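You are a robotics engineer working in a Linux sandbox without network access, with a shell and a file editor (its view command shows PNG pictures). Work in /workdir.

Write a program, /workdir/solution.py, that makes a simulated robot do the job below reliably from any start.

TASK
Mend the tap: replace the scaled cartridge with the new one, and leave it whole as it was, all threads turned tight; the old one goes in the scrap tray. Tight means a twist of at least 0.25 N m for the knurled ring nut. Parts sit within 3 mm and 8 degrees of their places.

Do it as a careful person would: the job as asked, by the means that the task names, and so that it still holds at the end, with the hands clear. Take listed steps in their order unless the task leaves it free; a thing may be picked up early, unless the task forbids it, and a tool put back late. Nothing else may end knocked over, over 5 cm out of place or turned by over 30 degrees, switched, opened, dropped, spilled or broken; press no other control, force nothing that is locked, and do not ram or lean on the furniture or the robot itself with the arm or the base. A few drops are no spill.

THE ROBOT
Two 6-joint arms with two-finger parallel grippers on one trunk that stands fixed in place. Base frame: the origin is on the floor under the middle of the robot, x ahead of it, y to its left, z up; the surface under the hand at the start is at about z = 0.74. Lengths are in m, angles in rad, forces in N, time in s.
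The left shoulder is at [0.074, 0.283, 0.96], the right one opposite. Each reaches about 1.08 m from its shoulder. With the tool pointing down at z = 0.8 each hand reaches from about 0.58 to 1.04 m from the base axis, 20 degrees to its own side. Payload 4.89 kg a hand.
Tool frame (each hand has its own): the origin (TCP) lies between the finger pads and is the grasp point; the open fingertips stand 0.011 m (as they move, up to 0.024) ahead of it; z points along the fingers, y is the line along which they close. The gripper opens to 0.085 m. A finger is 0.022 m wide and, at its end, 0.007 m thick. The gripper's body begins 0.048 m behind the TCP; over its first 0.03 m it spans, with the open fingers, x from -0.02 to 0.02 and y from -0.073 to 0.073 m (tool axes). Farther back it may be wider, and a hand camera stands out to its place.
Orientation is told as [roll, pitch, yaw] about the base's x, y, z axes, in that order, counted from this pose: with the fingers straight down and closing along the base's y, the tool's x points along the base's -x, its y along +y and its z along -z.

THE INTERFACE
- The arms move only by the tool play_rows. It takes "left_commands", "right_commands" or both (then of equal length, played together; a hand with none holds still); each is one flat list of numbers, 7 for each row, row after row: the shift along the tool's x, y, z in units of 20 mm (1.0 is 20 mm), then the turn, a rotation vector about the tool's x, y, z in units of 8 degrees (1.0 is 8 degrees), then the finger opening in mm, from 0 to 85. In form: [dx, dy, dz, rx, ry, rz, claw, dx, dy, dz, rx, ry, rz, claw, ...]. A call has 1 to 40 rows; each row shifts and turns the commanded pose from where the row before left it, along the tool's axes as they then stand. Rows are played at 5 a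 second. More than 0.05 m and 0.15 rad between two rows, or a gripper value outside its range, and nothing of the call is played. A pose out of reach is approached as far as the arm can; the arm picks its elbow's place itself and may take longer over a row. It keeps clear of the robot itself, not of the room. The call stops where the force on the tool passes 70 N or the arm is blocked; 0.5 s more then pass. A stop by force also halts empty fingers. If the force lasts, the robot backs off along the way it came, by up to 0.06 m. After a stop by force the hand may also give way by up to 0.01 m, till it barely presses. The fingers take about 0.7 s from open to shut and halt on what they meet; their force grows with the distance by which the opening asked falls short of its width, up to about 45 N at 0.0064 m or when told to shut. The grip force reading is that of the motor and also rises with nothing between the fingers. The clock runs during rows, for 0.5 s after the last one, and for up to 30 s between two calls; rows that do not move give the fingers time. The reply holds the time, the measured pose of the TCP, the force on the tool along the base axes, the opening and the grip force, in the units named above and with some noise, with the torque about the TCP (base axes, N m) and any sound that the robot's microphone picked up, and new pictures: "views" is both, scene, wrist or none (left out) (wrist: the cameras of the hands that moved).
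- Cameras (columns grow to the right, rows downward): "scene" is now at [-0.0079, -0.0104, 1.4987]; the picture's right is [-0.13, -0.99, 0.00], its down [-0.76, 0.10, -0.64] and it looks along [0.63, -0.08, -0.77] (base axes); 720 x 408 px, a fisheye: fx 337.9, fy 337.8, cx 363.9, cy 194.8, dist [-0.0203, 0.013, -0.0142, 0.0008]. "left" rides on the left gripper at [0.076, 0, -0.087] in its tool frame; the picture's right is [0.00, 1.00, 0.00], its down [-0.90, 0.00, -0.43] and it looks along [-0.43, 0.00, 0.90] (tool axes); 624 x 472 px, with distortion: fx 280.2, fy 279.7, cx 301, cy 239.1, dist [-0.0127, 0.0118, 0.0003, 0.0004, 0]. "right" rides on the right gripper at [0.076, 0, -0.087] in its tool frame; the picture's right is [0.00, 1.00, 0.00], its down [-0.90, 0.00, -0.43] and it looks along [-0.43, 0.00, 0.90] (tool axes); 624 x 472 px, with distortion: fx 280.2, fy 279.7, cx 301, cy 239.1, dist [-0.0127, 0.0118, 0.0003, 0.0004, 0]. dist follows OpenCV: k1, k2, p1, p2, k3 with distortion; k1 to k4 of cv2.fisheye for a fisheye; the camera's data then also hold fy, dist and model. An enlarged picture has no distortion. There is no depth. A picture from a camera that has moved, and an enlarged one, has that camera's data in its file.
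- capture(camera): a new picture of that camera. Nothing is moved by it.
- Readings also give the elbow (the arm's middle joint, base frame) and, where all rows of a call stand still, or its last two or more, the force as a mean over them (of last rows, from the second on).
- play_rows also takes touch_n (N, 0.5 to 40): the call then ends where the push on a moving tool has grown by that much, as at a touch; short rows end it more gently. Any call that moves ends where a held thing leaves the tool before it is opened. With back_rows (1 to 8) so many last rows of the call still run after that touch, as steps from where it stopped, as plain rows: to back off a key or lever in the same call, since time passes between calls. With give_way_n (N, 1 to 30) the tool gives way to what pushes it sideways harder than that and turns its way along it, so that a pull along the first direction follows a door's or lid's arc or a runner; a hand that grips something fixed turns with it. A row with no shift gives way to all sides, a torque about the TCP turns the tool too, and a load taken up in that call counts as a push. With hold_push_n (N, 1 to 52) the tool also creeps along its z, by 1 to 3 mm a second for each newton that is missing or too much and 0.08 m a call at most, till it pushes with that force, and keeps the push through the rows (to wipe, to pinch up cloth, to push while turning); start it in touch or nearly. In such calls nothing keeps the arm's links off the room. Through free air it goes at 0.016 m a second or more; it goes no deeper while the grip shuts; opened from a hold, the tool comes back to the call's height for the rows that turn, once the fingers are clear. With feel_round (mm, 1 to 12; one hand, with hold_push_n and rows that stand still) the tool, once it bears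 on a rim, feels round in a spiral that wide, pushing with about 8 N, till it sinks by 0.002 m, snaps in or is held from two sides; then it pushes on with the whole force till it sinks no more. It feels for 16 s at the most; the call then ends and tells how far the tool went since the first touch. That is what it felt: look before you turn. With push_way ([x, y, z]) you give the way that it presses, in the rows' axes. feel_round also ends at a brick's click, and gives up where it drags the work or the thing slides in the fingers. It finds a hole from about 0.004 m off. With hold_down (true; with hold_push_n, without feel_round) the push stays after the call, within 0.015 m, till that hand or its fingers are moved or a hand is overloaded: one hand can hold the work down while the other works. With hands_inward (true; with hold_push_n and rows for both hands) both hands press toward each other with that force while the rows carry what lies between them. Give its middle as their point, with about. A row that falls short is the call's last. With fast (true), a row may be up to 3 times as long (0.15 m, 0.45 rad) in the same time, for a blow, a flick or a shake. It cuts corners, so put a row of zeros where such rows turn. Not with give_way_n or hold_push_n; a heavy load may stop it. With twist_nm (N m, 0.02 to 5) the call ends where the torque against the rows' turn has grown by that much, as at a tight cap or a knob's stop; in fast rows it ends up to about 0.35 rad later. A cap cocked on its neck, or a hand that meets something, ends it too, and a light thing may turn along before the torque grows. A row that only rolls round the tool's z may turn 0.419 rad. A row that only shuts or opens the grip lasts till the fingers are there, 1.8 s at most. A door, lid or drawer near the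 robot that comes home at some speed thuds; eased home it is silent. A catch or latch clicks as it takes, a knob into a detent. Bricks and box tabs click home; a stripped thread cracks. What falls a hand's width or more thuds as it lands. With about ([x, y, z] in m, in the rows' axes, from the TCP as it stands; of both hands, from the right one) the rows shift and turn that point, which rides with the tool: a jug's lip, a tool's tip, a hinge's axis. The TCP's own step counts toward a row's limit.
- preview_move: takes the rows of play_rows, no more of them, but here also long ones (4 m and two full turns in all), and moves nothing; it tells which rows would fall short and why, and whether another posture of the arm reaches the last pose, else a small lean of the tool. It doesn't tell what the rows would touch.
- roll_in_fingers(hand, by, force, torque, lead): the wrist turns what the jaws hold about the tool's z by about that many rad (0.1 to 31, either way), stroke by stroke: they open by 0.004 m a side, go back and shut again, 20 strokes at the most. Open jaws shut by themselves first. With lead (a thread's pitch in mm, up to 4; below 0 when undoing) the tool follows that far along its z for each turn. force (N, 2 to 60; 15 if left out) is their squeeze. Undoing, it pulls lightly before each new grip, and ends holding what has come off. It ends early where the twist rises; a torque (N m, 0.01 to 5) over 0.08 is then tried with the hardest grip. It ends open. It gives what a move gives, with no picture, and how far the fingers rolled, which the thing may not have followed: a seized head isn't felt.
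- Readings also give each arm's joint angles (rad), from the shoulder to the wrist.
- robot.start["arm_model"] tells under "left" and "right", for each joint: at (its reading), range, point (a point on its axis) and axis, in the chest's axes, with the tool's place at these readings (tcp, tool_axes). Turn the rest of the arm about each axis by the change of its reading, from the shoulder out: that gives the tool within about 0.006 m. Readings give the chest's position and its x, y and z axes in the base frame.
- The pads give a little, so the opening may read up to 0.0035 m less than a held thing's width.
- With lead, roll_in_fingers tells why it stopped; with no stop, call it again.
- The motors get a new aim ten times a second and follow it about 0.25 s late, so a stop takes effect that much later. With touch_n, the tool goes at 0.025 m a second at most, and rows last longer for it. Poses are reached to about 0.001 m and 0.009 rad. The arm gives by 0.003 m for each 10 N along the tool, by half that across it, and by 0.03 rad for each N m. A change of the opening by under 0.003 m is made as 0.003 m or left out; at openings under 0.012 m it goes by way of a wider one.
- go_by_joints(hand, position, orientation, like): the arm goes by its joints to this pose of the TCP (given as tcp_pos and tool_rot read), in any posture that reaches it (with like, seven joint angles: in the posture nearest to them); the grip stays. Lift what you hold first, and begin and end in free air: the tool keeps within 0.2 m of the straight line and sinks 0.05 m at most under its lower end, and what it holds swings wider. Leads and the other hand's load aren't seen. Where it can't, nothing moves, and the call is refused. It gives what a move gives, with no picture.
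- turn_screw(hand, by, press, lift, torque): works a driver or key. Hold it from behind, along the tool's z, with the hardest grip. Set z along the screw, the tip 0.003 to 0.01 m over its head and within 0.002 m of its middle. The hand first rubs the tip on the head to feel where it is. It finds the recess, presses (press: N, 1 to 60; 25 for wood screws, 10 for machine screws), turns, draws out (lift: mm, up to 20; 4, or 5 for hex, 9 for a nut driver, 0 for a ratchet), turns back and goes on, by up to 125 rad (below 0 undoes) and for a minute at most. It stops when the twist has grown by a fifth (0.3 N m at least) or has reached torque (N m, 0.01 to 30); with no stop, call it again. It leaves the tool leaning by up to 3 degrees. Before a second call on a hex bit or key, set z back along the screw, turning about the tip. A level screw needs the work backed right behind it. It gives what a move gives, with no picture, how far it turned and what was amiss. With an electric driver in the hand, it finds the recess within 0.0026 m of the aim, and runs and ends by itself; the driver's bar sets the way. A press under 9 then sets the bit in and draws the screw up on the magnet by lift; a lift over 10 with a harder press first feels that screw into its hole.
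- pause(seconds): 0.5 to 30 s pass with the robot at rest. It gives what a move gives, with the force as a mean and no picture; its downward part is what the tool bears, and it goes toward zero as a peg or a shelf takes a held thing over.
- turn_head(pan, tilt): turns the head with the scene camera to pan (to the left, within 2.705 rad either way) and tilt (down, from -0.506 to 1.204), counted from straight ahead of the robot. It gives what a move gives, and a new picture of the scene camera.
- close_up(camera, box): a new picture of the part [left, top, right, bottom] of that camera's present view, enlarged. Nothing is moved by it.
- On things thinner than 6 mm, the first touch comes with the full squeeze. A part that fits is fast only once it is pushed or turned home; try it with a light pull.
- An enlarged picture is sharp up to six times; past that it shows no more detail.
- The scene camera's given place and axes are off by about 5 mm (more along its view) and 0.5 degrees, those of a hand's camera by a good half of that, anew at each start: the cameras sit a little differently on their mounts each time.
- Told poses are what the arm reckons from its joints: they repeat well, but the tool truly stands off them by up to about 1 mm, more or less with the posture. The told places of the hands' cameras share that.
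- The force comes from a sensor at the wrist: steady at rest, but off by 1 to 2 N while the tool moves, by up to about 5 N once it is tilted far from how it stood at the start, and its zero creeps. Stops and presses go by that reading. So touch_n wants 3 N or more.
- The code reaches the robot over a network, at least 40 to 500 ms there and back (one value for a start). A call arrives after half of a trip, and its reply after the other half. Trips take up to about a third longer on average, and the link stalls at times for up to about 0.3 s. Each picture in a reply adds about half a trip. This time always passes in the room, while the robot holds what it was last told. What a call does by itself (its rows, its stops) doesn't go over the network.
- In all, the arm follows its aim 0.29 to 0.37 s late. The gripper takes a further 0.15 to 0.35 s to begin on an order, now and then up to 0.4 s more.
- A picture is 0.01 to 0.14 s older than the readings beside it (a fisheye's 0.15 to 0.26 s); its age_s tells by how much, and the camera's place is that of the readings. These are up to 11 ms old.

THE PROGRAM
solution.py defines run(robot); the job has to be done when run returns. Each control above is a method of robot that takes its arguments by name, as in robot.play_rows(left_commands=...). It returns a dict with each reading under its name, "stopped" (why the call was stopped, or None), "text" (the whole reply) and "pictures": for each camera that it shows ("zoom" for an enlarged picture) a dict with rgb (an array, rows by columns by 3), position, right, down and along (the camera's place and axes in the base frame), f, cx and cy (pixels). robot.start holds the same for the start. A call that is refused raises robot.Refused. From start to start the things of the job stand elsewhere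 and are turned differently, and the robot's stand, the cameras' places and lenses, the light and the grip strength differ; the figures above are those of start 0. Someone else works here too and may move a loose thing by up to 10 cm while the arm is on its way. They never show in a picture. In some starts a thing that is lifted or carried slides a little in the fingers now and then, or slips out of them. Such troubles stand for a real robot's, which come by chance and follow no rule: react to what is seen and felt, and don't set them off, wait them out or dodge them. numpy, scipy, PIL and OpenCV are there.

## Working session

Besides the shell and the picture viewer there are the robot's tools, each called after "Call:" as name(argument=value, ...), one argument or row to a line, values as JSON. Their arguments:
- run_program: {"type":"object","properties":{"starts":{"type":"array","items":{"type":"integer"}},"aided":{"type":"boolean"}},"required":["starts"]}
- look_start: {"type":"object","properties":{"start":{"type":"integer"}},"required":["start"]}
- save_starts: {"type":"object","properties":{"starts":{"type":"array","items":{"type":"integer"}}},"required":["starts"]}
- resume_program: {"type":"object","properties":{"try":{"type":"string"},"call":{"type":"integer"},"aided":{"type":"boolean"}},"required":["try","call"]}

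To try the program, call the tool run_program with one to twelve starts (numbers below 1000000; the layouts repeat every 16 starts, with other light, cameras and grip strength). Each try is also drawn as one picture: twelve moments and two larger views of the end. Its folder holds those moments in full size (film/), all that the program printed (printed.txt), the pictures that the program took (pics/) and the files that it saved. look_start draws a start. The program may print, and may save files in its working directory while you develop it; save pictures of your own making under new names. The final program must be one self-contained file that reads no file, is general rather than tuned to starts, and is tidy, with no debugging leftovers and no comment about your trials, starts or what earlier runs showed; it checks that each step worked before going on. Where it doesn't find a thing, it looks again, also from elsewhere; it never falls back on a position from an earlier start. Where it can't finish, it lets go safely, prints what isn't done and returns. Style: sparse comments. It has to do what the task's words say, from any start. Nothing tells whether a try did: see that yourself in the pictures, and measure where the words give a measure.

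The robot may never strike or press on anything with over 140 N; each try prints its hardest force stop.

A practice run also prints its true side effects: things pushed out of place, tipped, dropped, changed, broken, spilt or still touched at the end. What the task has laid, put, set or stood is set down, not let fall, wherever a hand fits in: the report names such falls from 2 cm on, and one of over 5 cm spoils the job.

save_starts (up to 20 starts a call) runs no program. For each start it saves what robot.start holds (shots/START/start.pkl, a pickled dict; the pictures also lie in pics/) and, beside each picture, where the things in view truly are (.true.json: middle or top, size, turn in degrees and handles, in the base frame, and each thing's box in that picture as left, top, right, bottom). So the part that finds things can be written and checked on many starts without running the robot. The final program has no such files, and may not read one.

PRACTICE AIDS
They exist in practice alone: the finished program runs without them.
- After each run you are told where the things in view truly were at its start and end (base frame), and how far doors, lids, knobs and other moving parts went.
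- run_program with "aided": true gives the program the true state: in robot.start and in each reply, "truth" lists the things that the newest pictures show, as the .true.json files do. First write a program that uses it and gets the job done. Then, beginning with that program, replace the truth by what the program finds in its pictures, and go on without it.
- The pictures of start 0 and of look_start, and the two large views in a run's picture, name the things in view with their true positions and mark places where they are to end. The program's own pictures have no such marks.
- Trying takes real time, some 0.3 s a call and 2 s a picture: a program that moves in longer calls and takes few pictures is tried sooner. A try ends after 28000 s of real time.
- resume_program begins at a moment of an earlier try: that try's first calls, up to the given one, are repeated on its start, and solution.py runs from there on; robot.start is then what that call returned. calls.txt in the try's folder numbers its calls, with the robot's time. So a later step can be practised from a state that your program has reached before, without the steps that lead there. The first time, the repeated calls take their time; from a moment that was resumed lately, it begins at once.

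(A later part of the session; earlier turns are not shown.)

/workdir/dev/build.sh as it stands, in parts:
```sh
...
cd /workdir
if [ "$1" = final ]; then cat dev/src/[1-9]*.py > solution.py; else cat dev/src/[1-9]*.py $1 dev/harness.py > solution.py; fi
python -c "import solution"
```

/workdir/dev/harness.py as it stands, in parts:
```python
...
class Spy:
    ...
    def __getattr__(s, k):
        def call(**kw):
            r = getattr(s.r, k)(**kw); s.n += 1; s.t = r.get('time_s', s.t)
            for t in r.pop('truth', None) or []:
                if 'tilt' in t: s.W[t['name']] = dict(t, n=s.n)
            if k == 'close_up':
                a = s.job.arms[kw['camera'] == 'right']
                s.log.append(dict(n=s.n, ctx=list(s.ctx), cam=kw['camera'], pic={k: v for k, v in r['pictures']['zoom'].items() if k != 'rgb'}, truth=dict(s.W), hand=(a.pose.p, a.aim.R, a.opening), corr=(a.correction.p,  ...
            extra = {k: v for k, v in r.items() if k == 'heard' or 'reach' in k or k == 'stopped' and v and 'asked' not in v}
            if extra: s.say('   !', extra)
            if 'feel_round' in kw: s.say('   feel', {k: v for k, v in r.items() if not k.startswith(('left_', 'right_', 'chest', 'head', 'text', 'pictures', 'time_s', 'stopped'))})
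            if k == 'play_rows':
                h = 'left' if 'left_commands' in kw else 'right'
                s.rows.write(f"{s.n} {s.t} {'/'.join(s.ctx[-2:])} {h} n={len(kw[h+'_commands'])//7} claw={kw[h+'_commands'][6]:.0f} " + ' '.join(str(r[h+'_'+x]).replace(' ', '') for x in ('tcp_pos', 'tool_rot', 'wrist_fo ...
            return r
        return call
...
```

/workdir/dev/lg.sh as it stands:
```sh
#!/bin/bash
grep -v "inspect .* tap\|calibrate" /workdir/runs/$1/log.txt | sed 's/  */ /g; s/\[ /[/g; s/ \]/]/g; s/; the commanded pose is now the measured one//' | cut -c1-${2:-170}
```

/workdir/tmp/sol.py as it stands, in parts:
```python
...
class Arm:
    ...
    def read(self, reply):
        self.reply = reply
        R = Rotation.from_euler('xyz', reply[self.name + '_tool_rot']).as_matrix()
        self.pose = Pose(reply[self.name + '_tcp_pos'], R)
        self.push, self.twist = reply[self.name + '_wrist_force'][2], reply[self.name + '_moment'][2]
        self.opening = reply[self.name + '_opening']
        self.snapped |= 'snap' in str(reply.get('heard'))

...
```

```bash
cd /workdir && grep "screw_on\|tighten\|hold_down" runs/026_start47/rows.txt | cut -c1-190
```

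```text
19 34.9 pick/hold_down right n=12 claw=0 [0.8233,-0.0673,0.8427] [0.459,-0.414,0.67] [0.7,-0.8,-1.8] [0.16,0.02,0.03] 0.0 37.0 None
20 38.4 pick/hold_down right n=13 claw=0 [0.8241,-0.0336,0.7956] [0.457,-0.415,0.668] [0.4,-2.6,1.8] [0.08,0.09,0.07] 0.0 37.0 None
21 39.7 pick/hold_down right n=6 claw=0 [0.8242,-0.0336,0.7956] [0.459,-0.415,0.668] [1.3,-0.8,-0.7] [0.16,0.09,0.1] 0.0 36.6 stopped in row 3 (right hand):
22 41.1 pick/hold_down right n=3 claw=0 [0.8242,-0.0335,0.7955] [0.462,-0.419,0.669] [-3.3,-1.5,13.7] [0.21,0.24,0.07] 0.0 37.0 None
53 101.2 pick/hold_down right n=12 claw=0 [0.8255,-0.0672,0.8437] [-0.005,-0.611,1.56] [0.3,-0.6,-1.8] [0.13,0.0,0.03] 0.0 35.9 None
54 103.2 pick/hold_down right n=1 claw=0 [0.8237,-0.0672,0.8427] [-0.005,-0.611,1.559] [0.6,-0.8,-1.6] [0.13,0.02,0.06] 0.0 36.6 None
55 106.5 pick/hold_down right n=12 claw=0 [0.8241,-0.0339,0.7958] [-0.005,-0.611,1.559] [-1.1,-2.9,2.6] [0.12,0.09,0.07] 0.0 36.4 None
56 107.8 pick/hold_down right n=6 claw=0 [0.8242,-0.0338,0.7958] [-0.003,-0.611,1.559] [0.4,-1.4,-0.6] [0.13,0.04,0.07] 0.0 37.1 stopped in row 3 (right hand):
57 109.3 pick/hold_down right n=3 claw=0 [0.8244,-0.0331,0.7958] [-0.007,-0.616,1.56] [-3.7,-1.2,13.9] [0.18,0.2,0.05] 0.0 36.1 None
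90 168.7 pick/hold_down right n=12 claw=0 [0.8257,-0.0663,0.8439] [0.0,-0.614,1.552] [0.1,-0.5,-2.1] [0.15,-0.04,0.0] 0.0 37.1 None
91 169.8 pick/hold_down right n=1 claw=0 [0.8236,-0.0674,0.8428] [-0.002,-0.616,1.55] [0.0,0.1,-2.3] [0.09,-0.03,-0.01] 0.0 37.0 None
92 173.2 pick/hold_down right n=13 claw=0 [0.8247,-0.0342,0.796] [-0.002,-0.615,1.55] [0.2,-1.0,-0.7] [0.1,-0.06,0.01] 0.0 35.7 None
93 174.5 pick/hold_down right n=6 claw=0 [0.8247,-0.0341,0.796] [-0.002,-0.615,1.55] [0.4,-0.6,-1.1] [0.16,-0.04,0.01] 0.0 36.5 stopped in row 3 (right hand):
94 175.9 pick/hold_down right n=3 claw=0 [0.8247,-0.0333,0.7958] [-0.003,-0.621,1.552] [-4.0,-1.6,14.3] [0.21,0.12,0.0] 0.0 35.7 None
151 293.9 pick/hold_down right n=12 claw=0 [0.8236,-0.07,0.8414] [0.0,-0.604,1.553] [0.9,0.2,-2.1] [0.08,0.06,0.07] 0.0 37.0 None
152 295.0 pick/hold_down right n=1 claw=0 [0.8231,-0.0675,0.8433] [0.0,-0.604,1.553] [0.2,0.2,-2.0] [0.06,-0.03,0.02] 0.0 37.0 None
153 298.8 pick/hold_down right n=13 claw=0 [0.8234,-0.0342,0.7959] [0.0,-0.604,1.553] [0.5,0.1,-1.5] [0.05,-0.03,0.02] 0.0 37.3 stopped in row 13 (right hand)
154 300.3 pick/hold_down right n=3 claw=0 [0.8234,-0.0343,0.7959] [-0.002,-0.609,1.554] [-4.1,-0.6,13.6] [0.07,0.17,0.02] 0.0 37.0 None
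259 494.1 screw_on/hold_down right n=12 claw=0 [0.8215,-0.0684,0.8413] [0.005,-0.606,1.55] [0.1,-0.1,-1.7] [0.08,-0.05,0.01] 0.0 36.5 None
260 496.1 screw_on/hold_down right n=1 claw=0 [0.8227,-0.0664,0.8426] [0.005,-0.606,1.55] [0.2,0.1,-2.2] [0.08,-0.02,0.01] 0.0 37.0 None
261 499.7 screw_on/hold_down right n=13 claw=0 [0.8236,-0.0335,0.7956] [0.005,-0.606,1.55] [-0.1,0.2,-1.0] [0.15,-0.07,-0.01] 0.0 36.9 stopped in row 13 (right hand)
262 501.2 screw_on/hold_down right n=3 claw=0 [0.8236,-0.0339,0.7955] [0.002,-0.611,1.551] [-5.0,-0.7,13.4] [0.16,0.07,-0.01] 0.0 36.0 None
263 502.2 screw_on/press left n=1 claw=43 [0.8245,0.0341,0.8857] [-0.002,-0.002,2.3] [1.1,0.3,2.7] [-0.09,-0.04,0.03] 0.0483 23.2 None
264 503.3 screw_on/press left n=1 claw=43 [0.8245,0.0341,0.8857] [-0.002,-0.002,2.302] [0.8,0.6,4.8] [-0.1,-0.03,0.03] 0.0483 22.7 None
265 508.4 fit/screw_on left n=21 claw=43 [0.8246,0.0338,0.884] [0.0,0.002,-2.932] [1.7,-1.6,5.7] [-0.08,-0.01,0.03] 0.0483 22.6 None
266 509.4 fit/screw_on left n=1 claw=43 [0.8246,0.0338,0.884] [0.0,0.0,-2.932] [2.1,-0.3,-0.7] [-0.07,-0.13,0.02] 0.0483 22.4 None
267 510.9 fit/screw_on left n=1 claw=62 [0.8242,0.0338,0.8845] [0.0,0.002,-2.932] [-0.7,0.3,-0.5] [-0.05,-0.13,-0.02] 0.0627 0.1 None
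268 514.4 fit/screw_on left n=13 claw=62 [0.8236,0.0342,0.8845] [0.0,0.0,2.3] [-0.6,0.6,-0.1] [-0.1,-0.1,-0.03] 0.0627 0.2 None
269 516.5 fit/screw_on left n=1 claw=0 [0.824,0.0345,0.8843] [-0.002,0.002,2.298] [1.7,0.2,1.3] [-0.11,-0.1,-0.02] 0.0483 45.0 None
270 517.5 screw_on/press left n=1 claw=0 [0.824,0.0345,0.8843] [-0.002,0.002,2.298] [1.5,0.5,4.9] [-0.08,-0.03,-0.02] 0.0483 45.1 None
271 522.6 fit/screw_on left n=21 claw=0 [0.8239,0.0336,0.8828] [-0.002,0.002,-2.932] [-1.6,-1.0,5.1] [-0.03,-0.02,0.0] 0.0483 45.3 None
272 523.6 fit/screw_on left n=1 claw=0 [0.8239,0.0336,0.8828] [0.0,0.002,-2.934] [-0.7,-1.8,1.5] [-0.08,-0.01,0.01] 0.0483 45.6 None
273 525.1 fit/screw_on left n=1 claw=62 [0.824,0.0337,0.8824] [0.0,0.003,-2.934] [-0.7,0.3,-0.2] [-0.03,-0.12,-0.01] 0.0627 0.1 None
274 528.6 fit/screw_on left n=13 claw=62 [0.8244,0.0337,0.882] [0.003,0.0,2.304] [-0.4,0.7,-0.4] [-0.12,-0.07,-0.02] 0.0627 0.1 None
275 530.9 fit/screw_on left n=1 claw=0 [0.8244,0.0344,0.8828] [0.0,0.0,2.304] [2.1,0.4,1.8] [-0.11,-0.04,0.01] 0.0483 45.5 None
276 531.9 screw_on/press left n=1 claw=0 [0.8244,0.0344,0.8828] [0.0,0.002,2.304] [1.1,0.8,4.8] [-0.13,-0.07,0.01] 0.0483 45.3 None
277 537.0 fit/screw_on left n=21 claw=0 [0.824,0.0337,0.8814] [0.0,-0.002,-2.936] [2.7,-1.0,4.8] [-0.21,0.19,0.03] 0.0483 45.0 None
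278 538.0 fit/screw_on left n=1 claw=0 [0.824,0.0337,0.8813] [0.0,0.0,-2.938] [1.8,1.1,3.3] [-0.66,0.05,0.02] 0.0483 45.9 None
279 539.9 fit/screw_on left n=1 claw=62 [0.8241,0.0338,0.8814] [0.0,0.0,-2.938] [-0.4,0.7,0.0] [-0.13,-0.08,0.01] 0.0627 0.0 None
280 543.4 fit/screw_on left n=13 claw=62 [0.8236,0.0343,0.8807] [-0.002,-0.002,2.302] [-1.0,0.3,-0.1] [-0.05,-0.16,-0.02] 0.0627 0.0 None
281 545.7 fit/screw_on left n=1 claw=0 [0.8244,0.0344,0.8804] [-0.002,0.0,2.302] [3.3,0.2,-0.1] [-0.8,0.1,0.04] 0.0483 45.4 None
282 547.0 screw_on/press left n=2 claw=0 [0.8244,0.0345,0.8804] [-0.002,0.0,2.3] [-2.6,-0.2,5.8] [0.5,-0.29,-0.04] 0.0483 45.7 None
283 554.6 fit/screw_on left n=40 claw=0 [0.8251,0.0332,0.8794] [0.002,-0.004,-0.974] [1.2,0.9,-0.5] [-0.4,-0.34,-0.51] 0.0483 46.0 stopped in row 35 (left hand):
284 555.7 fit/screw_on left n=1 claw=0 [0.8251,0.0332,0.8794] [0.001,-0.003,-0.956] [-2.3,1.7,0.2] [-0.14,-0.57,-0.37] 0.0483 45.0 None
285 557.1 screw_on/tighten left n=1 claw=62 [0.8252,0.0332,0.8794] [0.002,-0.004,-0.946] [-0.9,0.9,0.1] [-0.13,-0.14,0.0] 0.0627 0.1 None
286 558.4 screw_on/tighten left n=2 claw=62 [0.8252,0.0332,0.8795] [0.002,-0.004,-0.428] [-0.6,0.9,0.2] [-0.14,-0.09,0.0] 0.0627 0.0 None
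287 560.5 screw_on/tighten left n=1 claw=0 [0.8253,0.0335,0.8795] [0.003,-0.004,-0.428] [0.2,-0.3,1.2] [0.86,-0.48,0.01] 0.0483 45.9 None
288 561.6 screw_on/tighten left n=1 claw=0 [0.8252,0.0335,0.8794] [0.003,-0.003,-0.443] [-1.8,-1.7,0.2] [-0.15,-0.33,0.02] 0.0483 45.6 None
289 562.6 screw_on/tighten left n=1 claw=0 [0.8252,0.0334,0.8793] [0.004,-0.004,-0.466] [2.3,2.6,-0.1] [-0.42,0.28,0.44] 0.0483 45.0 None
290 563.7 screw_on/tighten left n=1 claw=0 [0.8251,0.0332,0.8792] [0.002,-0.004,-0.492] [-2.7,-2.4,-0.2] [0.71,-0.68,0.1] 0.0483 45.2 None
291 564.7 screw_on/tighten left n=1 claw=0 [0.825,0.033,0.879] [0.002,-0.001,-0.52] [-2.5,3.0,1.2] [-0.91,0.58,0.36] 0.0483 45.2 None
292 565.8 screw_on/tighten left n=1 claw=0 [0.8251,0.0329,0.8789] [0.002,0.0,-0.545] [0.5,1.8,0.0] [-0.6,0.37,0.46] 0.0483 45.3 None
293 566.9 screw_on/tighten left n=1 claw=0 [0.8254,0.0328,0.8788] [0.0,0.002,-0.576] [-5.4,-3.5,1.1] [0.49,-0.44,0.0] 0.0483 45.5 None
294 568.0 screw_on/tighten left n=1 claw=0 [0.8252,0.0331,0.8786] [0.002,-0.002,-0.597] [-3.7,2.2,0.1] [0.04,-0.03,0.68] 0.0483 45.6 None
295 569.1 screw_on/tighten left n=1 claw=0 [0.8252,0.0333,0.8786] [0.002,0.0,-0.627] [-1.7,1.9,0.7] [-0.89,0.62,0.43] 0.0483 45.4 None
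296 570.1 screw_on/tighten left n=1 claw=0 [0.8251,0.033,0.8785] [0.0,0.002,-0.649] [-2.9,-0.7,-0.1] [0.78,-0.94,0.42] 0.0483 45.3 None
297 571.4 screw_on/tighten left n=1 claw=0 [0.8253,0.033,0.8784] [-0.002,-0.004,-0.679] [-3.1,-1.3,-0.3] [0.62,-1.1,0.03] 0.0483 45.7 None
298 572.5 screw_on/tighten left n=1 claw=0 [0.8249,0.0332,0.8783] [0.0,-0.002,-0.709] [-0.2,1.6,0.0] [0.15,0.23,0.37] 0.0483 45.6 None
299 573.6 screw_on/tighten left n=1 claw=0 [0.8251,0.0333,0.8779] [0.002,-0.002,-0.728] [1.0,2.0,0.2] [-0.55,0.34,0.37] 0.0483 45.7 None
300 574.7 screw_on/tighten left n=1 claw=0 [0.8252,0.0329,0.8779] [0.0,-0.002,-0.759] [2.8,2.6,-2.1] [-0.19,-0.25,0.22] 0.0483 45.0 None
301 575.7 screw_on/tighten left n=1 claw=0 [0.8252,0.0324,0.878] [0.0,-0.004,-0.78] [-4.0,-1.7,0.2] [-0.38,0.15,0.1] 0.0483 45.5 None
302 576.8 screw_on/tighten left n=1 claw=0 [0.8248,0.0329,0.878] [0.0,-0.005,-0.81] [2.3,1.2,-0.8] [-0.42,0.15,0.35] 0.0483 45.4 None
303 577.8 screw_on/tighten left n=1 claw=0 [0.8253,0.0337,0.8782] [0.0,0.0,-0.829] [-6.7,0.2,0.1] [-0.25,-0.38,0.15] 0.0483 45.4 None
304 579.0 screw_on/tighten left n=1 claw=0 [0.8253,0.0336,0.8782] [0.0,-0.001,-0.862] [-1.5,-0.6,0.4] [0.46,-1.02,0.13] 0.0483 45.6 None
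305 580.1 screw_on/tighten left n=1 claw=0 [0.8251,0.0333,0.8782] [0.0,-0.002,-0.885] [0.0,0.9,0.2] [0.1,-0.36,0.51] 0.0483 45.0 None
306 581.3 screw_on/tighten left n=1 claw=0 [0.8256,0.0335,0.8782] [0.0,0.0,-0.915] [-7.9,-0.5,-0.1] [-0.21,-0.27,0.07] 0.0483 45.4 None
307 582.5 screw_on/tighten left n=1 claw=0 [0.8251,0.0329,0.8781] [-0.002,-0.002,-0.937] [-3.9,-1.2,-0.5] [0.44,-0.96,0.23] 0.0483 45.2 None
308 584.4 fit/screw_on left n=1 claw=62 [0.825,0.0326,0.8782] [0.0,-0.002,-0.941] [-0.7,0.5,0.0] [-0.09,-0.14,-0.01] 0.0627 0.1 None
309 586.9 fit/screw_on left n=8 claw=62 [0.8256,0.0335,0.8789] [0.0,0.003,2.193] [-0.7,0.9,-0.3] [-0.16,-0.13,0.0] 0.0627 0.0 None
310 589.2 fit/screw_on left n=1 claw=0 [0.8249,0.0327,0.8792] [0.002,0.002,2.195] [-5.8,1.1,1.1] [-0.41,0.4,0.32] 0.0483 45.2 None
311 590.3 screw_on/press left n=1 claw=0 [0.8249,0.0328,0.879] [0.002,0.003,2.199] [-9.8,-1.6,4.9] [-0.5,0.09,0.2] 0.0483 44.7 None
312 591.4 fit/screw_on left n=40 claw=0 [0.8252,0.0333,0.879] [0.004,0.002,2.152] [-1.2,0.1,0.1] [-0.03,-0.31,-1.07] 0.0483 45.2 stopped in row 2 (left hand): 
313 592.4 fit/screw_on left n=1 claw=0 [0.8251,0.0333,0.879] [0.002,0.003,2.162] [-1.1,1.4,1.1] [-0.13,0.13,-0.98] 0.0483 45.3 None
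314 594.1 screw_on/tighten left n=1 claw=62 [0.8251,0.0333,0.879] [0.002,0.005,2.192] [-0.9,0.7,0.4] [-0.11,-0.16,0.0] 0.0627 0.0 None
315 596.4 screw_on/tighten left n=7 claw=62 [0.825,0.0334,0.8789] [-0.003,-0.003,-0.433] [-1.6,0.3,0.3] [-0.05,-0.26,-0.01] 0.0627 0.1 None
316 598.5 screw_on/tighten left n=1 claw=0 [0.8251,0.0337,0.8791] [0.0,-0.002,-0.435] [-1.9,0.3,-0.2] [0.91,-0.43,-0.39] 0.0483 45.7 None
317 599.5 screw_on/tighten left n=1 claw=0 [0.8251,0.0333,0.8789] [0.002,-0.002,-0.443] [-1.0,0.5,-0.2] [0.36,-0.49,0.07] 0.0483 45.1 None
318 600.9 screw_on/tighten left n=1 claw=0 [0.8256,0.0326,0.8784] [0.0,0.002,-0.473] [2.8,1.5,0.1] [0.28,-0.39,0.39] 0.0483 45.4 None
319 602.0 screw_on/tighten left n=1 claw=0 [0.8253,0.0323,0.8782] [0.0,0.0,-0.49] [-1.9,-3.5,0.2] [0.68,-0.86,0.22] 0.0483 45.2 None
320 603.0 screw_on/tighten left n=1 claw=0 [0.8249,0.0328,0.878] [0.0,0.002,-0.515] [-2.7,-3.1,-0.1] [0.48,-0.79,0.15] 0.0483 45.2 None
321 604.1 screw_on/tighten left n=1 claw=0 [0.8246,0.0329,0.8779] [-0.002,0.003,-0.548] [-3.2,-1.3,-0.1] [0.6,-0.94,0.24] 0.0483 45.0 None
322 605.1 screw_on/tighten left n=1 claw=0 [0.8247,0.0328,0.8778] [-0.002,0.004,-0.579] [-1.8,2.6,0.1] [-0.62,0.56,0.32] 0.0483 45.4 None
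323 606.2 screw_on/tighten left n=1 claw=0 [0.8249,0.0327,0.8777] [-0.001,0.003,-0.604] [2.1,1.4,-0.5] [-0.42,-0.32,0.37] 0.0483 44.9 None
324 607.2 screw_on/tighten left n=1 claw=0 [0.8249,0.0326,0.8777] [-0.002,0.005,-0.63] [-3.6,-0.6,0.2] [0.98,-1.19,0.65] 0.0483 45.5 None
325 608.5 screw_on/tighten left n=1 claw=0 [0.8246,0.0328,0.8777] [-0.002,0.005,-0.656] [-0.6,2.4,-0.1] [-0.48,-0.2,0.41] 0.0483 45.4 None
326 609.7 screw_on/tighten left n=1 claw=0 [0.8249,0.033,0.8777] [-0.003,0.005,-0.681] [-4.8,3.5,-0.2] [-0.58,0.38,0.44] 0.0483 45.0 None
```

```bash
cd /workdir && python - <<'E'
s=open('dev/harness.py').read()
s=s.replace("""+ f" {str(r['stopped'])[:30]}\\n")""","""+ f" other {r[('right' if h == 'left' else 'left') + '_wrist_force']} {str(r['stopped'])[:30]}\\n")""")
open('dev/harness.py','w').write(s)
E
grep -c other dev/harness.py; python dev/state.py 026_start47; cat dev/state.py; grep "screw_on\|tighten" runs/026_start33/rows.txt | tail -42 | cut -c1-150;  grep "screw_on\|tighten" runs/026_start32/rows.txt | tail -16 | cut -c1-150; grep "screw_on\|tighten" runs/026_start35/rows.txt | tail -16 | cut -c1-150
```

```text
1
[0, 8, 43, 79, 141, 169, 198, 209, 242, 252, 258, 349, 354, 365, 394, 405, 438]
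import sys, pickle, base64
snaps, hist = pickle.load(open(f'/workdir/runs/{sys.argv[1]}/snaps.pkl', 'rb'))
if len(sys.argv) < 3: print(list(snaps)); sys.exit()
n = int(sys.argv[2]); s = snaps[n]
print('\nSTATE =', base64.b64encode(pickle.dumps((n, s, hist[:s['history']]))))
257 486.7 fit/screw_on left n=1 claw=0 [0.8344,0.0111,0.8849] [0.0,0.004,-2.953] [3.3,-0.7,0.1] [0.11,-0.38,-0.05] 0.0485 44.2 None
258 488.1 fit/screw_on left n=1 claw=62 [0.8338,0.0112,0.8864] [-0.002,-0.005,-2.953] [0.0,0.5,0.0] [-0.07,0.0,0.0] 0.0629 0.0 None
259 491.5 fit/screw_on left n=13 claw=62 [0.8346,0.0113,0.8865] [0.0,-0.005,2.283] [-1.1,0.4,-0.4] [-0.06,-0.17,-0.01] 0.0629 0.1 None
260 493.7 fit/screw_on left n=1 claw=0 [0.8346,0.0111,0.8869] [0.0,-0.004,2.28] [3.2,1.0,-0.3] [-0.49,-0.12,0.05] 0.0485 44.9 None
261 494.9 screw_on/press left n=2 claw=0 [0.8345,0.0111,0.8869] [0.0,-0.004,2.28] [-0.2,1.2,6.8] [0.19,-0.31,0.02] 0.0485 44.7 None
262 503.0 fit/screw_on left n=40 claw=0 [0.8345,0.0112,0.8855] [0.0,0.0,-1.24] [1.5,0.3,-0.1] [-0.09,-0.66,-0.33] 0.0485 44.4 stopped in row 38 (left 
263 504.0 fit/screw_on left n=1 claw=0 [0.8345,0.0113,0.8854] [0.0,0.0,-1.23] [-2.0,1.4,2.3] [-0.04,0.62,-0.31] 0.0485 44.6 None
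264 505.8 screw_on/tighten left n=1 claw=62 [0.8345,0.0113,0.8854] [0.0,0.0,-1.23] [-0.7,-0.1,0.0] [0.0,-0.1,0.01] 0.0629 0.0 None
265 507.2 screw_on/tighten left n=3 claw=62 [0.8353,0.0112,0.8852] [0.002,0.0,-0.182] [0.0,0.5,-0.6] [-0.08,-0.01,0.0] 0.0629 0.0 None
266 509.6 screw_on/tighten left n=1 claw=0 [0.8352,0.0111,0.8851] [0.004,0.0,-0.183] [-1.4,3.4,0.9] [-0.39,0.14,0.31] 0.0485 44.0 None
267 510.6 screw_on/tighten left n=1 claw=0 [0.8351,0.0112,0.885] [0.004,0.0,-0.199] [-1.5,-2.0,-0.3] [-0.43,-0.18,0.1] 0.0485 44.5 None
268 511.6 screw_on/tighten left n=1 claw=0 [0.8351,0.0112,0.885] [0.003,0.002,-0.22] [-1.7,1.7,0.5] [-1.22,0.21,0.41] 0.0485 44.3 None
269 512.6 screw_on/tighten left n=1 claw=0 [0.835,0.0113,0.8849] [0.004,0.002,-0.246] [-2.6,5.6,2.8] [-0.49,0.22,0.56] 0.0485 45.2 None
270 513.6 screw_on/tighten left n=1 claw=0 [0.8352,0.0111,0.8848] [0.003,0.002,-0.27] [-0.7,-0.5,-0.2] [-0.97,0.25,0.4] 0.0485 44.5 None
271 514.5 screw_on/tighten left n=1 claw=0 [0.8354,0.011,0.8847] [0.003,0.002,-0.297] [-0.9,-2.7,-0.6] [0.32,-0.36,0.2] 0.0485 44.1 None
272 515.6 screw_on/tighten left n=1 claw=0 [0.835,0.0106,0.8845] [0.0,0.0,-0.33] [0.2,0.3,0.2] [0.9,-0.62,0.44] 0.0485 44.9 None
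273 516.6 screw_on/tighten left n=1 claw=0 [0.8346,0.0106,0.8844] [0.0,0.0,-0.352] [2.1,1.1,-0.8] [-0.81,0.27,0.37] 0.0485 45.0 None
274 517.6 screw_on/tighten left n=1 claw=0 [0.8345,0.0108,0.8844] [-0.002,0.002,-0.384] [3.9,3.1,-0.7] [-0.17,0.08,0.14] 0.0485 44.1 None
275 518.6 screw_on/tighten left n=1 claw=0 [0.8345,0.0109,0.8843] [-0.003,0.003,-0.407] [-1.9,-2.4,-0.8] [0.52,-0.66,-0.07] 0.0485 44.0 None
276 519.6 screw_on/tighten left n=1 claw=0 [0.8344,0.0106,0.8843] [-0.002,0.0,-0.433] [0.5,-0.5,-0.4] [0.71,-0.6,0.32] 0.0485 44.0 None
277 520.6 screw_on/tighten left n=1 claw=0 [0.8342,0.0111,0.8843] [-0.002,0.0,-0.461] [-8.0,-1.0,-0.6] [-0.35,0.03,0.34] 0.0485 44.3 None
278 521.6 screw_on/tighten left n=1 claw=0 [0.8344,0.0108,0.8842] [-0.002,0.002,-0.484] [-0.6,2.3,-0.8] [-0.92,0.58,0.32] 0.0485 44.2 None
279 522.6 screw_on/tighten left n=1 claw=0 [0.8344,0.0111,0.8843] [-0.004,0.005,-0.511] [-6.6,-3.0,-0.7] [0.04,-0.13,0.02] 0.0485 44.1 None
280 523.6 screw_on/tighten left n=1 claw=0 [0.8344,0.0107,0.8842] [-0.004,0.002,-0.539] [0.3,0.4,0.0] [0.44,-0.71,0.19] 0.0485 44.5 None
281 524.7 screw_on/tighten left n=1 claw=0 [0.8344,0.0111,0.8842] [-0.003,0.003,-0.564] [-4.8,-0.7,-0.7] [0.81,-0.73,0.41] 0.0485 44.1 None
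282 525.6 screw_on/tighten left n=1 claw=0 [0.8345,0.011,0.8842] [-0.003,0.002,-0.59] [-4.8,-1.5,0.1] [0.34,-0.78,0.09] 0.0485 44.7 None
283 526.8 screw_on/tighten left n=1 claw=0 [0.8344,0.0106,0.8842] [-0.003,0.0,-0.618] [2.8,-2.0,-0.5] [0.39,-0.31,0.08] 0.0485 44.7 None
284 527.9 screw_on/tighten left n=1 claw=0 [0.8345,0.0107,0.8842] [-0.003,0.002,-0.642] [-8.2,-2.2,-0.1] [0.21,-0.24,0.15] 0.0485 44.8 None
285 528.8 screw_on/tighten left n=1 claw=0 [0.8343,0.011,0.8842] [-0.003,0.0,-0.667] [-7.9,-1.9,-0.3] [0.49,-0.46,0.06] 0.0485 45.0 None
286 530.2 screw_on/tighten left n=1 claw=0 [0.8348,0.0112,0.8842] [-0.004,0.002,-0.696] [1.6,-0.6,-1.2] [-0.61,0.56,0.31] 0.0485 45.0 None
287 531.5 fit/screw_on left n=1 claw=62 [0.8348,0.0109,0.8855] [-0.004,0.0,-0.705] [-0.8,0.8,0.0] [-0.13,-0.1,0.01] 0.0629 0.0 None
288 533.9 fit/screw_on left n=8 claw=62 [0.8348,0.0109,0.8854] [0.0,-0.002,2.442] [-0.7,0.2,-1.0] [-0.03,-0.1,-0.01] 0.0629 0.1 None
289 535.9 fit/screw_on left n=1 claw=0 [0.8347,0.0109,0.8855] [0.002,-0.002,2.442] [-2.7,0.5,0.3] [-0.28,0.33,-0.2] 0.0485 44.7 None
290 536.9 screw_on/press left n=1 claw=0 [0.8347,0.0108,0.8854] [0.002,0.0,2.443] [-3.9,0.3,6.4] [0.39,-0.48,-0.04] 0.0485 43.9 None
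291 538.0 fit/screw_on left n=40 claw=0 [0.8349,0.0106,0.8854] [0.002,0.0,2.409] [0.2,-0.1,0.5] [0.0,-0.1,-1.08] 0.0485 44.5 stopped in row 2 (left ha
292 539.0 fit/screw_on left n=1 claw=0 [0.8348,0.0107,0.8853] [0.002,0.002,2.419] [0.9,1.3,-0.2] [-0.49,-0.05,-0.52] 0.0485 43.9 None
293 540.4 screw_on/tighten left n=1 claw=62 [0.8348,0.0108,0.8853] [0.003,0.002,2.44] [-0.7,0.3,-0.4] [-0.06,-0.11,-0.02] 0.0629 0.1 None
294 542.6 screw_on/tighten left n=7 claw=62 [0.8347,0.0108,0.8855] [0.001,0.003,-0.176] [-0.7,1.1,-0.4] [-0.15,-0.08,0.0] 0.0629 0.1 None
295 544.8 screw_on/tighten left n=1 claw=0 [0.8347,0.0111,0.8856] [0.003,0.003,-0.178] [-1.7,1.3,1.4] [0.55,0.04,0.11] 0.0485 44.3 None
296 545.7 screw_on/tighten left n=1 claw=0 [0.8347,0.0111,0.8855] [0.0,0.002,-0.187] [-2.2,2.2,0.5] [-0.66,-0.1,0.5] 0.0485 44.2 None
297 546.8 screw_on/tighten left n=1 claw=0 [0.8347,0.0111,0.8855] [0.002,0.0,-0.201] [-1.5,-1.3,-0.5] [0.18,-0.36,0.72] 0.0485 43.9 None
298 547.7 screw_on/tighten left n=1 claw=0 [0.8347,0.0112,0.8854] [0.002,-0.002,-0.22] [-1.1,1.1,0.5] [0.08,-0.16,1.2] 0.0485 44.0 None
257 466.2 screw_on/press right n=2 claw=0 [0.774,0.064,0.8801] [0.002,0.0,3.054] [0.8,-0.1,4.3] [-0.01,-0.04,0.02] 0.0484 44.1 None
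258 471.1 fit/screw_on right n=21 claw=0 [0.7739,0.064,0.8782] [0.0,0.0,-2.185] [2.0,2.5,4.2] [0.31,-0.06,0.02] 0.0484 44.3 None
259 472.0 fit/screw_on right n=1 claw=0 [0.7738,0.064,0.8782] [0.0,0.0,-2.187] [4.7,-0.2,-0.3] [0.74,0.41,-0.03] 0.0484 44.4 None
260 473.3 fit/screw_on right n=1 claw=62 [0.7737,0.0639,0.8772] [0.0,0.0,-2.187] [-0.7,-0.4,-0.7] [0.05,-0.08,-0.02] 0.0628 0.0 None
261 476.6 fit/screw_on right n=13 claw=62 [0.7739,0.0635,0.8769] [0.001,-0.002,3.054] [-0.2,-0.4,-1.3] [0.06,-0.02,-0.01] 0.0628 0.0 None
262 478.8 fit/screw_on right n=1 claw=0 [0.7736,0.0638,0.8776] [0.0,-0.002,3.052] [-4.7,-0.8,1.6] [0.63,-0.1,0.01] 0.0484 44.8 None
263 479.6 screw_on/press right n=1 claw=0 [0.7736,0.0638,0.8776] [0.0,-0.002,3.052] [-3.0,-1.8,5.2] [-0.09,0.49,-0.06] 0.0484 44.6 None
264 486.9 fit/screw_on right n=40 claw=0 [0.7737,0.064,0.8765] [-0.002,0.003,-0.103] [-5.5,0.0,4.6] [-0.4,0.11,-0.47] 0.0484 43.8 stopped in row 34 (r
265 487.9 fit/screw_on right n=1 claw=0 [0.7738,0.064,0.8765] [-0.002,0.005,-0.098] [-3.5,0.5,3.2] [-0.29,0.33,-0.31] 0.0484 44.4 None
266 490.0 screw_on/tighten right n=1 claw=62 [0.7737,0.064,0.8766] [-0.002,0.005,-0.096] [-0.7,-0.2,-0.3] [0.03,-0.09,0.0] 0.0628 0.1 None
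267 491.1 screw_on/tighten right n=2 claw=62 [0.7739,0.0637,0.8755] [0.0,0.007,0.44] [-0.9,-0.6,-0.7] [0.08,-0.11,-0.01] 0.0628 0.1 None
268 493.2 screw_on/tighten right n=1 claw=0 [0.7739,0.0639,0.8765] [0.0,0.005,0.44] [-0.9,-1.6,0.4] [0.98,0.42,0.11] 0.0484 44.5 None
269 494.1 screw_on/tighten right n=1 claw=0 [0.7739,0.0639,0.8765] [0.0,0.005,0.426] [-1.0,-0.8,-0.3] [0.67,0.23,0.43] 0.0484 44.3 None
270 495.0 screw_on/tighten right n=1 claw=0 [0.7739,0.0639,0.8765] [0.0,0.007,0.401] [0.0,1.1,-1.2] [-0.38,-0.5,0.62] 0.0484 44.0 None
271 495.9 screw_on/tighten right n=1 claw=0 [0.7739,0.0639,0.8764] [-0.002,0.007,0.38] [-0.2,-0.8,-0.8] [0.62,0.05,0.69] 0.0484 44.2 None
272 496.8 screw_on/tighten right n=1 claw=0 [0.7739,0.0639,0.8764] [-0.002,0.007,0.356] [0.3,0.9,-0.7] [-0.16,-0.35,0.83] 0.0484 44.4 None
346 759.9 fit/screw_on right n=13 claw=62 [0.6782,0.1326,0.8794] [0.0,0.0,-3.098] [0.1,-0.2,-0.7] [0.07,-0.02,0.01] 0.0624 0.0 None
347 762.5 fit/screw_on right n=1 claw=0 [0.6781,0.1328,0.8801] [-0.002,0.0,-3.099] [-4.0,-0.2,-0.2] [0.58,0.09,0.01] 0.0485 50.1 None
348 764.0 screw_on/press right n=2 claw=0 [0.6781,0.1328,0.8801] [-0.002,0.0,-3.099] [-2.0,1.2,2.1] [-0.52,-0.31,-0.02] 0.0485 50.2 None
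349 765.3 screw_on/press right n=1 claw=0 [0.6781,0.1328,0.88] [0.0,0.0,-3.099] [-4.6,-3.1,7.0] [0.56,0.35,-0.05] 0.0485 50.6 None
350 774.3 fit/screw_on right n=40 claw=0 [0.6789,0.1327,0.8791] [0.0,-0.002,-0.07] [-2.5,-1.2,3.2] [-0.03,0.28,-0.36] 0.0485 50.2 stopped in row 35 (r
351 775.6 fit/screw_on right n=1 claw=0 [0.679,0.1326,0.879] [-0.002,0.0,-0.047] [-4.0,0.3,0.0] [0.99,-0.23,0.08] 0.0485 50.3 None
352 778.1 screw_on/tighten right n=1 claw=62 [0.679,0.1327,0.8789] [0.0,-0.001,-0.045] [-0.2,-0.6,-0.5] [0.11,-0.06,0.02] 0.0624 0.0 None
353 779.5 screw_on/tighten right n=2 claw=62 [0.6789,0.1326,0.8788] [0.0,-0.002,0.476] [0.2,-0.3,-0.3] [0.06,0.0,0.02] 0.0629 0.0 None
354 782.1 screw_on/tighten right n=1 claw=0 [0.6789,0.1327,0.8789] [0.0,0.002,0.476] [-2.9,-3.3,-0.1] [0.81,0.3,-0.14] 0.0485 50.5 None
355 783.5 screw_on/tighten right n=1 claw=0 [0.679,0.1328,0.8789] [-0.002,0.003,0.457] [-3.0,-3.6,1.6] [-0.16,0.37,-0.04] 0.0485 50.7 None
356 784.8 screw_on/tighten right n=1 claw=0 [0.6798,0.133,0.8786] [-0.002,0.004,0.433] [0.9,3.2,0.2] [-0.43,-0.38,0.48] 0.0485 50.6 None
357 786.0 screw_on/tighten right n=1 claw=0 [0.6798,0.1329,0.8785] [-0.002,0.002,0.411] [0.7,-0.4,0.1] [0.96,0.12,0.38] 0.0485 50.4 None
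358 787.3 screw_on/tighten right n=1 claw=0 [0.6799,0.1329,0.8784] [-0.002,0.002,0.386] [0.3,-1.1,0.9] [-0.81,-0.14,0.19] 0.0485 50.9 None
359 788.6 screw_on/tighten right n=1 claw=0 [0.6797,0.1325,0.8783] [-0.002,0.0,0.361] [3.0,0.3,1.0] [-0.8,-0.06,0.41] 0.0485 50.1 None
360 789.8 screw_on/tighten right n=1 claw=0 [0.6797,0.1323,0.8784] [-0.002,0.0,0.344] [1.4,2.0,0.4] [-0.67,-0.37,0.84] 0.0485 50.9 None
361 791.2 screw_on/tighten right n=1 claw=0 [0.6799,0.1323,0.8782] [0.0,0.002,0.305] [0.2,0.0,0.4] [-0.96,-0.04,0.72] 0.0485 50.9 None
```

```bash
cd /workdir && dev/lg.sh 026_start35 190 | sed -n '/== fit new/,$p' | grep -v "measure_tap"
```

```text
[168 375s] == fit new cartridge
[174 392s] inspect left new cartridge 0.60 err [0.2 0.3 1.8] yaw 0.5 tilt 0.1/0 
[174 392s] find_lug left new cartridge err [0.2 0.3 1.9] yaw 0.4 tilt 0.0/0 
[179 405s] == offer left new cartridge
[182 409s] glance left tap 0.34 err [0.7 -0.2 -0.6] yaw -0.5 tilt 0.7/0 off [0.8 -0.4 0.2] 
[183 409s] check_load left 0.61 seen [1.4 0.8 -52.8] [0.3 -0.1 0.] held [0. 0. -51.] [0. 0. 0.] err [-0.3 0.4 2.7] yaw 0.8 tilt 0.2/0 
[186 418s] lower left 11.0 at [678.2 132.7 902.] 
[189 423s] press left z 0.8965 F 20.7
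[193 429s] press left z 0.8956 F 19.2
[197 435s] press left z 0.8970 F 20.7
[201 442s] press left z 0.8974 F 21.5
[205 449s] press left z 0.8983 F 21.6
[210 456s] press left z 0.8980 F 20.9
[215 464s] press left z 0.8982 F 22.3
[219 471s] press left z 0.8979 F 20.4
[223 478s] press left z 0.8982 F 21.7
[231 492s] press left z 0.9331 F 26.1
[233 495s] PRINT Setback: the new cartridge is not seated
[242 506s] == seek new cartridge
[242 506s] likely_places new cartridge [(0.68, 0.13), (0.65, 0.37), (0.69, 0.03), (0.8, 0.17), (1.0, -0.49), (0.74, -0.18), (0.69, -0.22), (0.68, -0.15), (0.71, -0.0), (0.64, -0.02), (0.69, 
[248 524s] inspect left new cartridge 0.55 err [0.1 -0.1 2.] yaw -1.2 tilt 2.9/4 
[248 524s] == fit new cartridge
[254 538s] inspect left new cartridge 0.51 err [0.1 -0.1 2.7] yaw -0.5 tilt 3.0/4 
[254 538s] find_lug left new cartridge err [-0.3 -0. 3.6] yaw -0.5 tilt 0.0/4 
[269 573s] == offer left new cartridge
[272 576s] glance left tap 0.34 err [1.1 -1. -0.9] yaw -0.1 tilt 0.8/0 off [0.4 -1.6 0.1] 
[273 576s] check_load left 0.59 seen [-0.7 -0.6 -53.6] [-0.1 1.9 0.] held [-0.4 -0.2 -53.6] [-0.1 1.9 0.] err [0.2 -0.5 0.5] yaw -0.2 tilt 2.0/2 
[276 584s] lower left 15.7 at [677.4 133.9 909.3] 
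[277 601s] ! {'stopped': 'stopped in row 2 (left hand): it sank and bears again, or is held from two sides'}
[277 601s] feel {"left joints allow a turn about the tool's z of": [2.967, -3.142], 'the left tool went since the first touch': [-0.0014, -0.0015, -0.0061]}
[279 604s] press left z 0.8952 F 19.3
[287 618s] press left z 0.9279 F 25.9
[289 622s] prove_seat left new cartridge 0.0 
[301 641s] == fit ring nut
[312 673s] inspect right ring nut 0.60 err [0.1 0.2 -0.7] yaw 30.3 tilt 0.5/0 
[316 684s] == offer right ring nut
[319 691s] glance right tap 0.28 err [0.1 0.6 -1.3] yaw -0.0 tilt 0.8/0 off [-1.1 1.2 0.2] 
[320 691s] check_load right 0.61 seen [-0.7 0.4 -23.6] [-0.1 0. -60.] held [0. 0. -24.5] [0. 0. -60.] err [-0.1 -0.5 -0.7] yaw 30.7 tilt 0.2/0 
[323 701s] lower right 8.3 at [678.9 132.6 887.3] 
[323 701s] == screw_on right ring nut
[330 715s] press right z 0.8845 F 6.4
[336 731s] press right z 0.8842 F 5.8
[342 747s] press right z 0.8823 F 5.4
[349 765s] press right z 0.8800 F 7.0
[361 791s] tighten right True 0.72 
[373 814s] prove_seat right ring nut 0.0 
[384 833s] == fit dome
[390 849s] inspect right dome 0.41 err [0.2 0.3 -0.1] yaw -0.7 tilt 0.1/0 
[395 861s] == offer right dome
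[398 866s] glance right tap 0.27 err [-0.1 -0.7 -0.2] yaw -0.3 tilt 0.2/0 off [-0.5 -0.2 0.1] 
[399 866s] check_load right 0.48 seen [-0.2 0.3 -25.1] [-0.2 0.4 -60.] held [0. 0. -25.3] [0. 0. -60.] err [0.5 0.2 0.9] yaw -0.1 tilt 0.1/0 
[402 876s] lower right 1.6 at [679.8 132.8 878.9] 
[404 879s] press right z 0.8786 F 20.4
[412 893s] ! {'heard': 'snap'}
[413 895s] press right z 0.9115 F 26.5
[415 898s] prove_seat right dome 0.0 
[427 917s] == fit lever
[437 946s] inspect left lever 0.44 err [-0.4 0.3 -0.5] yaw -0.9 tilt 2.0/0 
[442 958s] ! {'stopped': 'stopped in row 6 (left hand): the held thing left the tool'}
[442 958s] PRINT Setback: the lever slipped out of the fingers
[450 968s] == seek lever
[450 968s] likely_places lever [(0.8, 0.26), (0.74, 0.24), (0.86, 0.25), (0.68, 0.13), (0.79, 0.2), (0.64, -0.02), (0.7, 0.28), (0.73, -0.04), (0.74, -0.18), (0.65, 0.37), (0.69, -0.22), (0.
[455 986s] inspect left lever 0.10 err [-13.7 11.4 -4.2] yaw -174.1 tilt 93.1/0 
[459 1002s] inspect left lever 0.36 err [-0.5 1.2 -0.6] yaw 0.8 tilt 2.2/0 
[459 1002s] == fit lever
[464 1014s] inspect left lever 0.43 err [-1. 0.2 -0.4] yaw 0.3 tilt 1.5/0 
[466 1020s] PRINT Setback: the fingers met something on their way to the lever
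[475 1031s] == seek lever
[475 1031s] likely_places lever [(1.0, -0.49), (0.4, -0.03), (0.39, 0.03), (0.68, 0.13), (0.68, -0.08), (0.8, 0.26), (0.74, 0.24), (0.86, 0.26), (0.79, 0.2), (0.64, -0.01), (0.71, 0.26), (0.
[481 1047s] inspect right lever 0.13 err [194.1 -754.2 -12.9] yaw -160.5 tilt 85.1/0 
[487 1064s] inspect right lever 0.09 err [-359.1 -234.1 2.2] yaw 39.3 tilt 94.4/0 
[496 1087s] inspect left lever 0.09 err [-362.4 -209.1 -11.6] yaw 174.4 tilt 91.6/0 
[502 1103s] inspect left lever 0.07 err [-37.8 -119.2 136.] yaw -2.7 tilt 2.0/0 
[510 1121s] inspect right lever 0.05 err [-35.7 -352.6 -2.7] yaw 25.4 tilt 99.4/0 
[519 1144s] inspect left lever 0.13 err [9.3 18.6 -8.8] yaw -163.2 tilt 85.8/0 
[524 1158s] inspect left lever 0.37 err [-1. 0. -0.1] yaw -0.1 tilt 1.1/0 
[524 1158s] == fit lever
[529 1170s] inspect left lever 0.45 err [-0.8 0.1 -0.3] yaw -0.0 tilt 0.9/0 
[533 1181s] == offer left lever
[536 1185s] glance left tap 0.37 err [-0.3 -1. -0.4] yaw -0.3 tilt 0.3/0 off [-0.5 -0.8 0.2] 
[537 1185s] check_load left 0.43 seen [0.1 -0.2 -23.4] [-0. -0.5 30.5] held [0. 0. -23.2] [0. 0. 30.] err [-0.9 0. 0.3] yaw -1.5 tilt 0.2/0 
[539 1191s] lower left 11.3 at [679.6 133.1 924.5] 
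[542 1196s] press left z 0.9145 F 22.1
[550 1210s] ! {'heard': 'snap'}
[551 1212s] press left z 0.9402 F 28.3
[553 1215s] prove_seat left lever 0.0 
[564 1235s] END cpu 54
```

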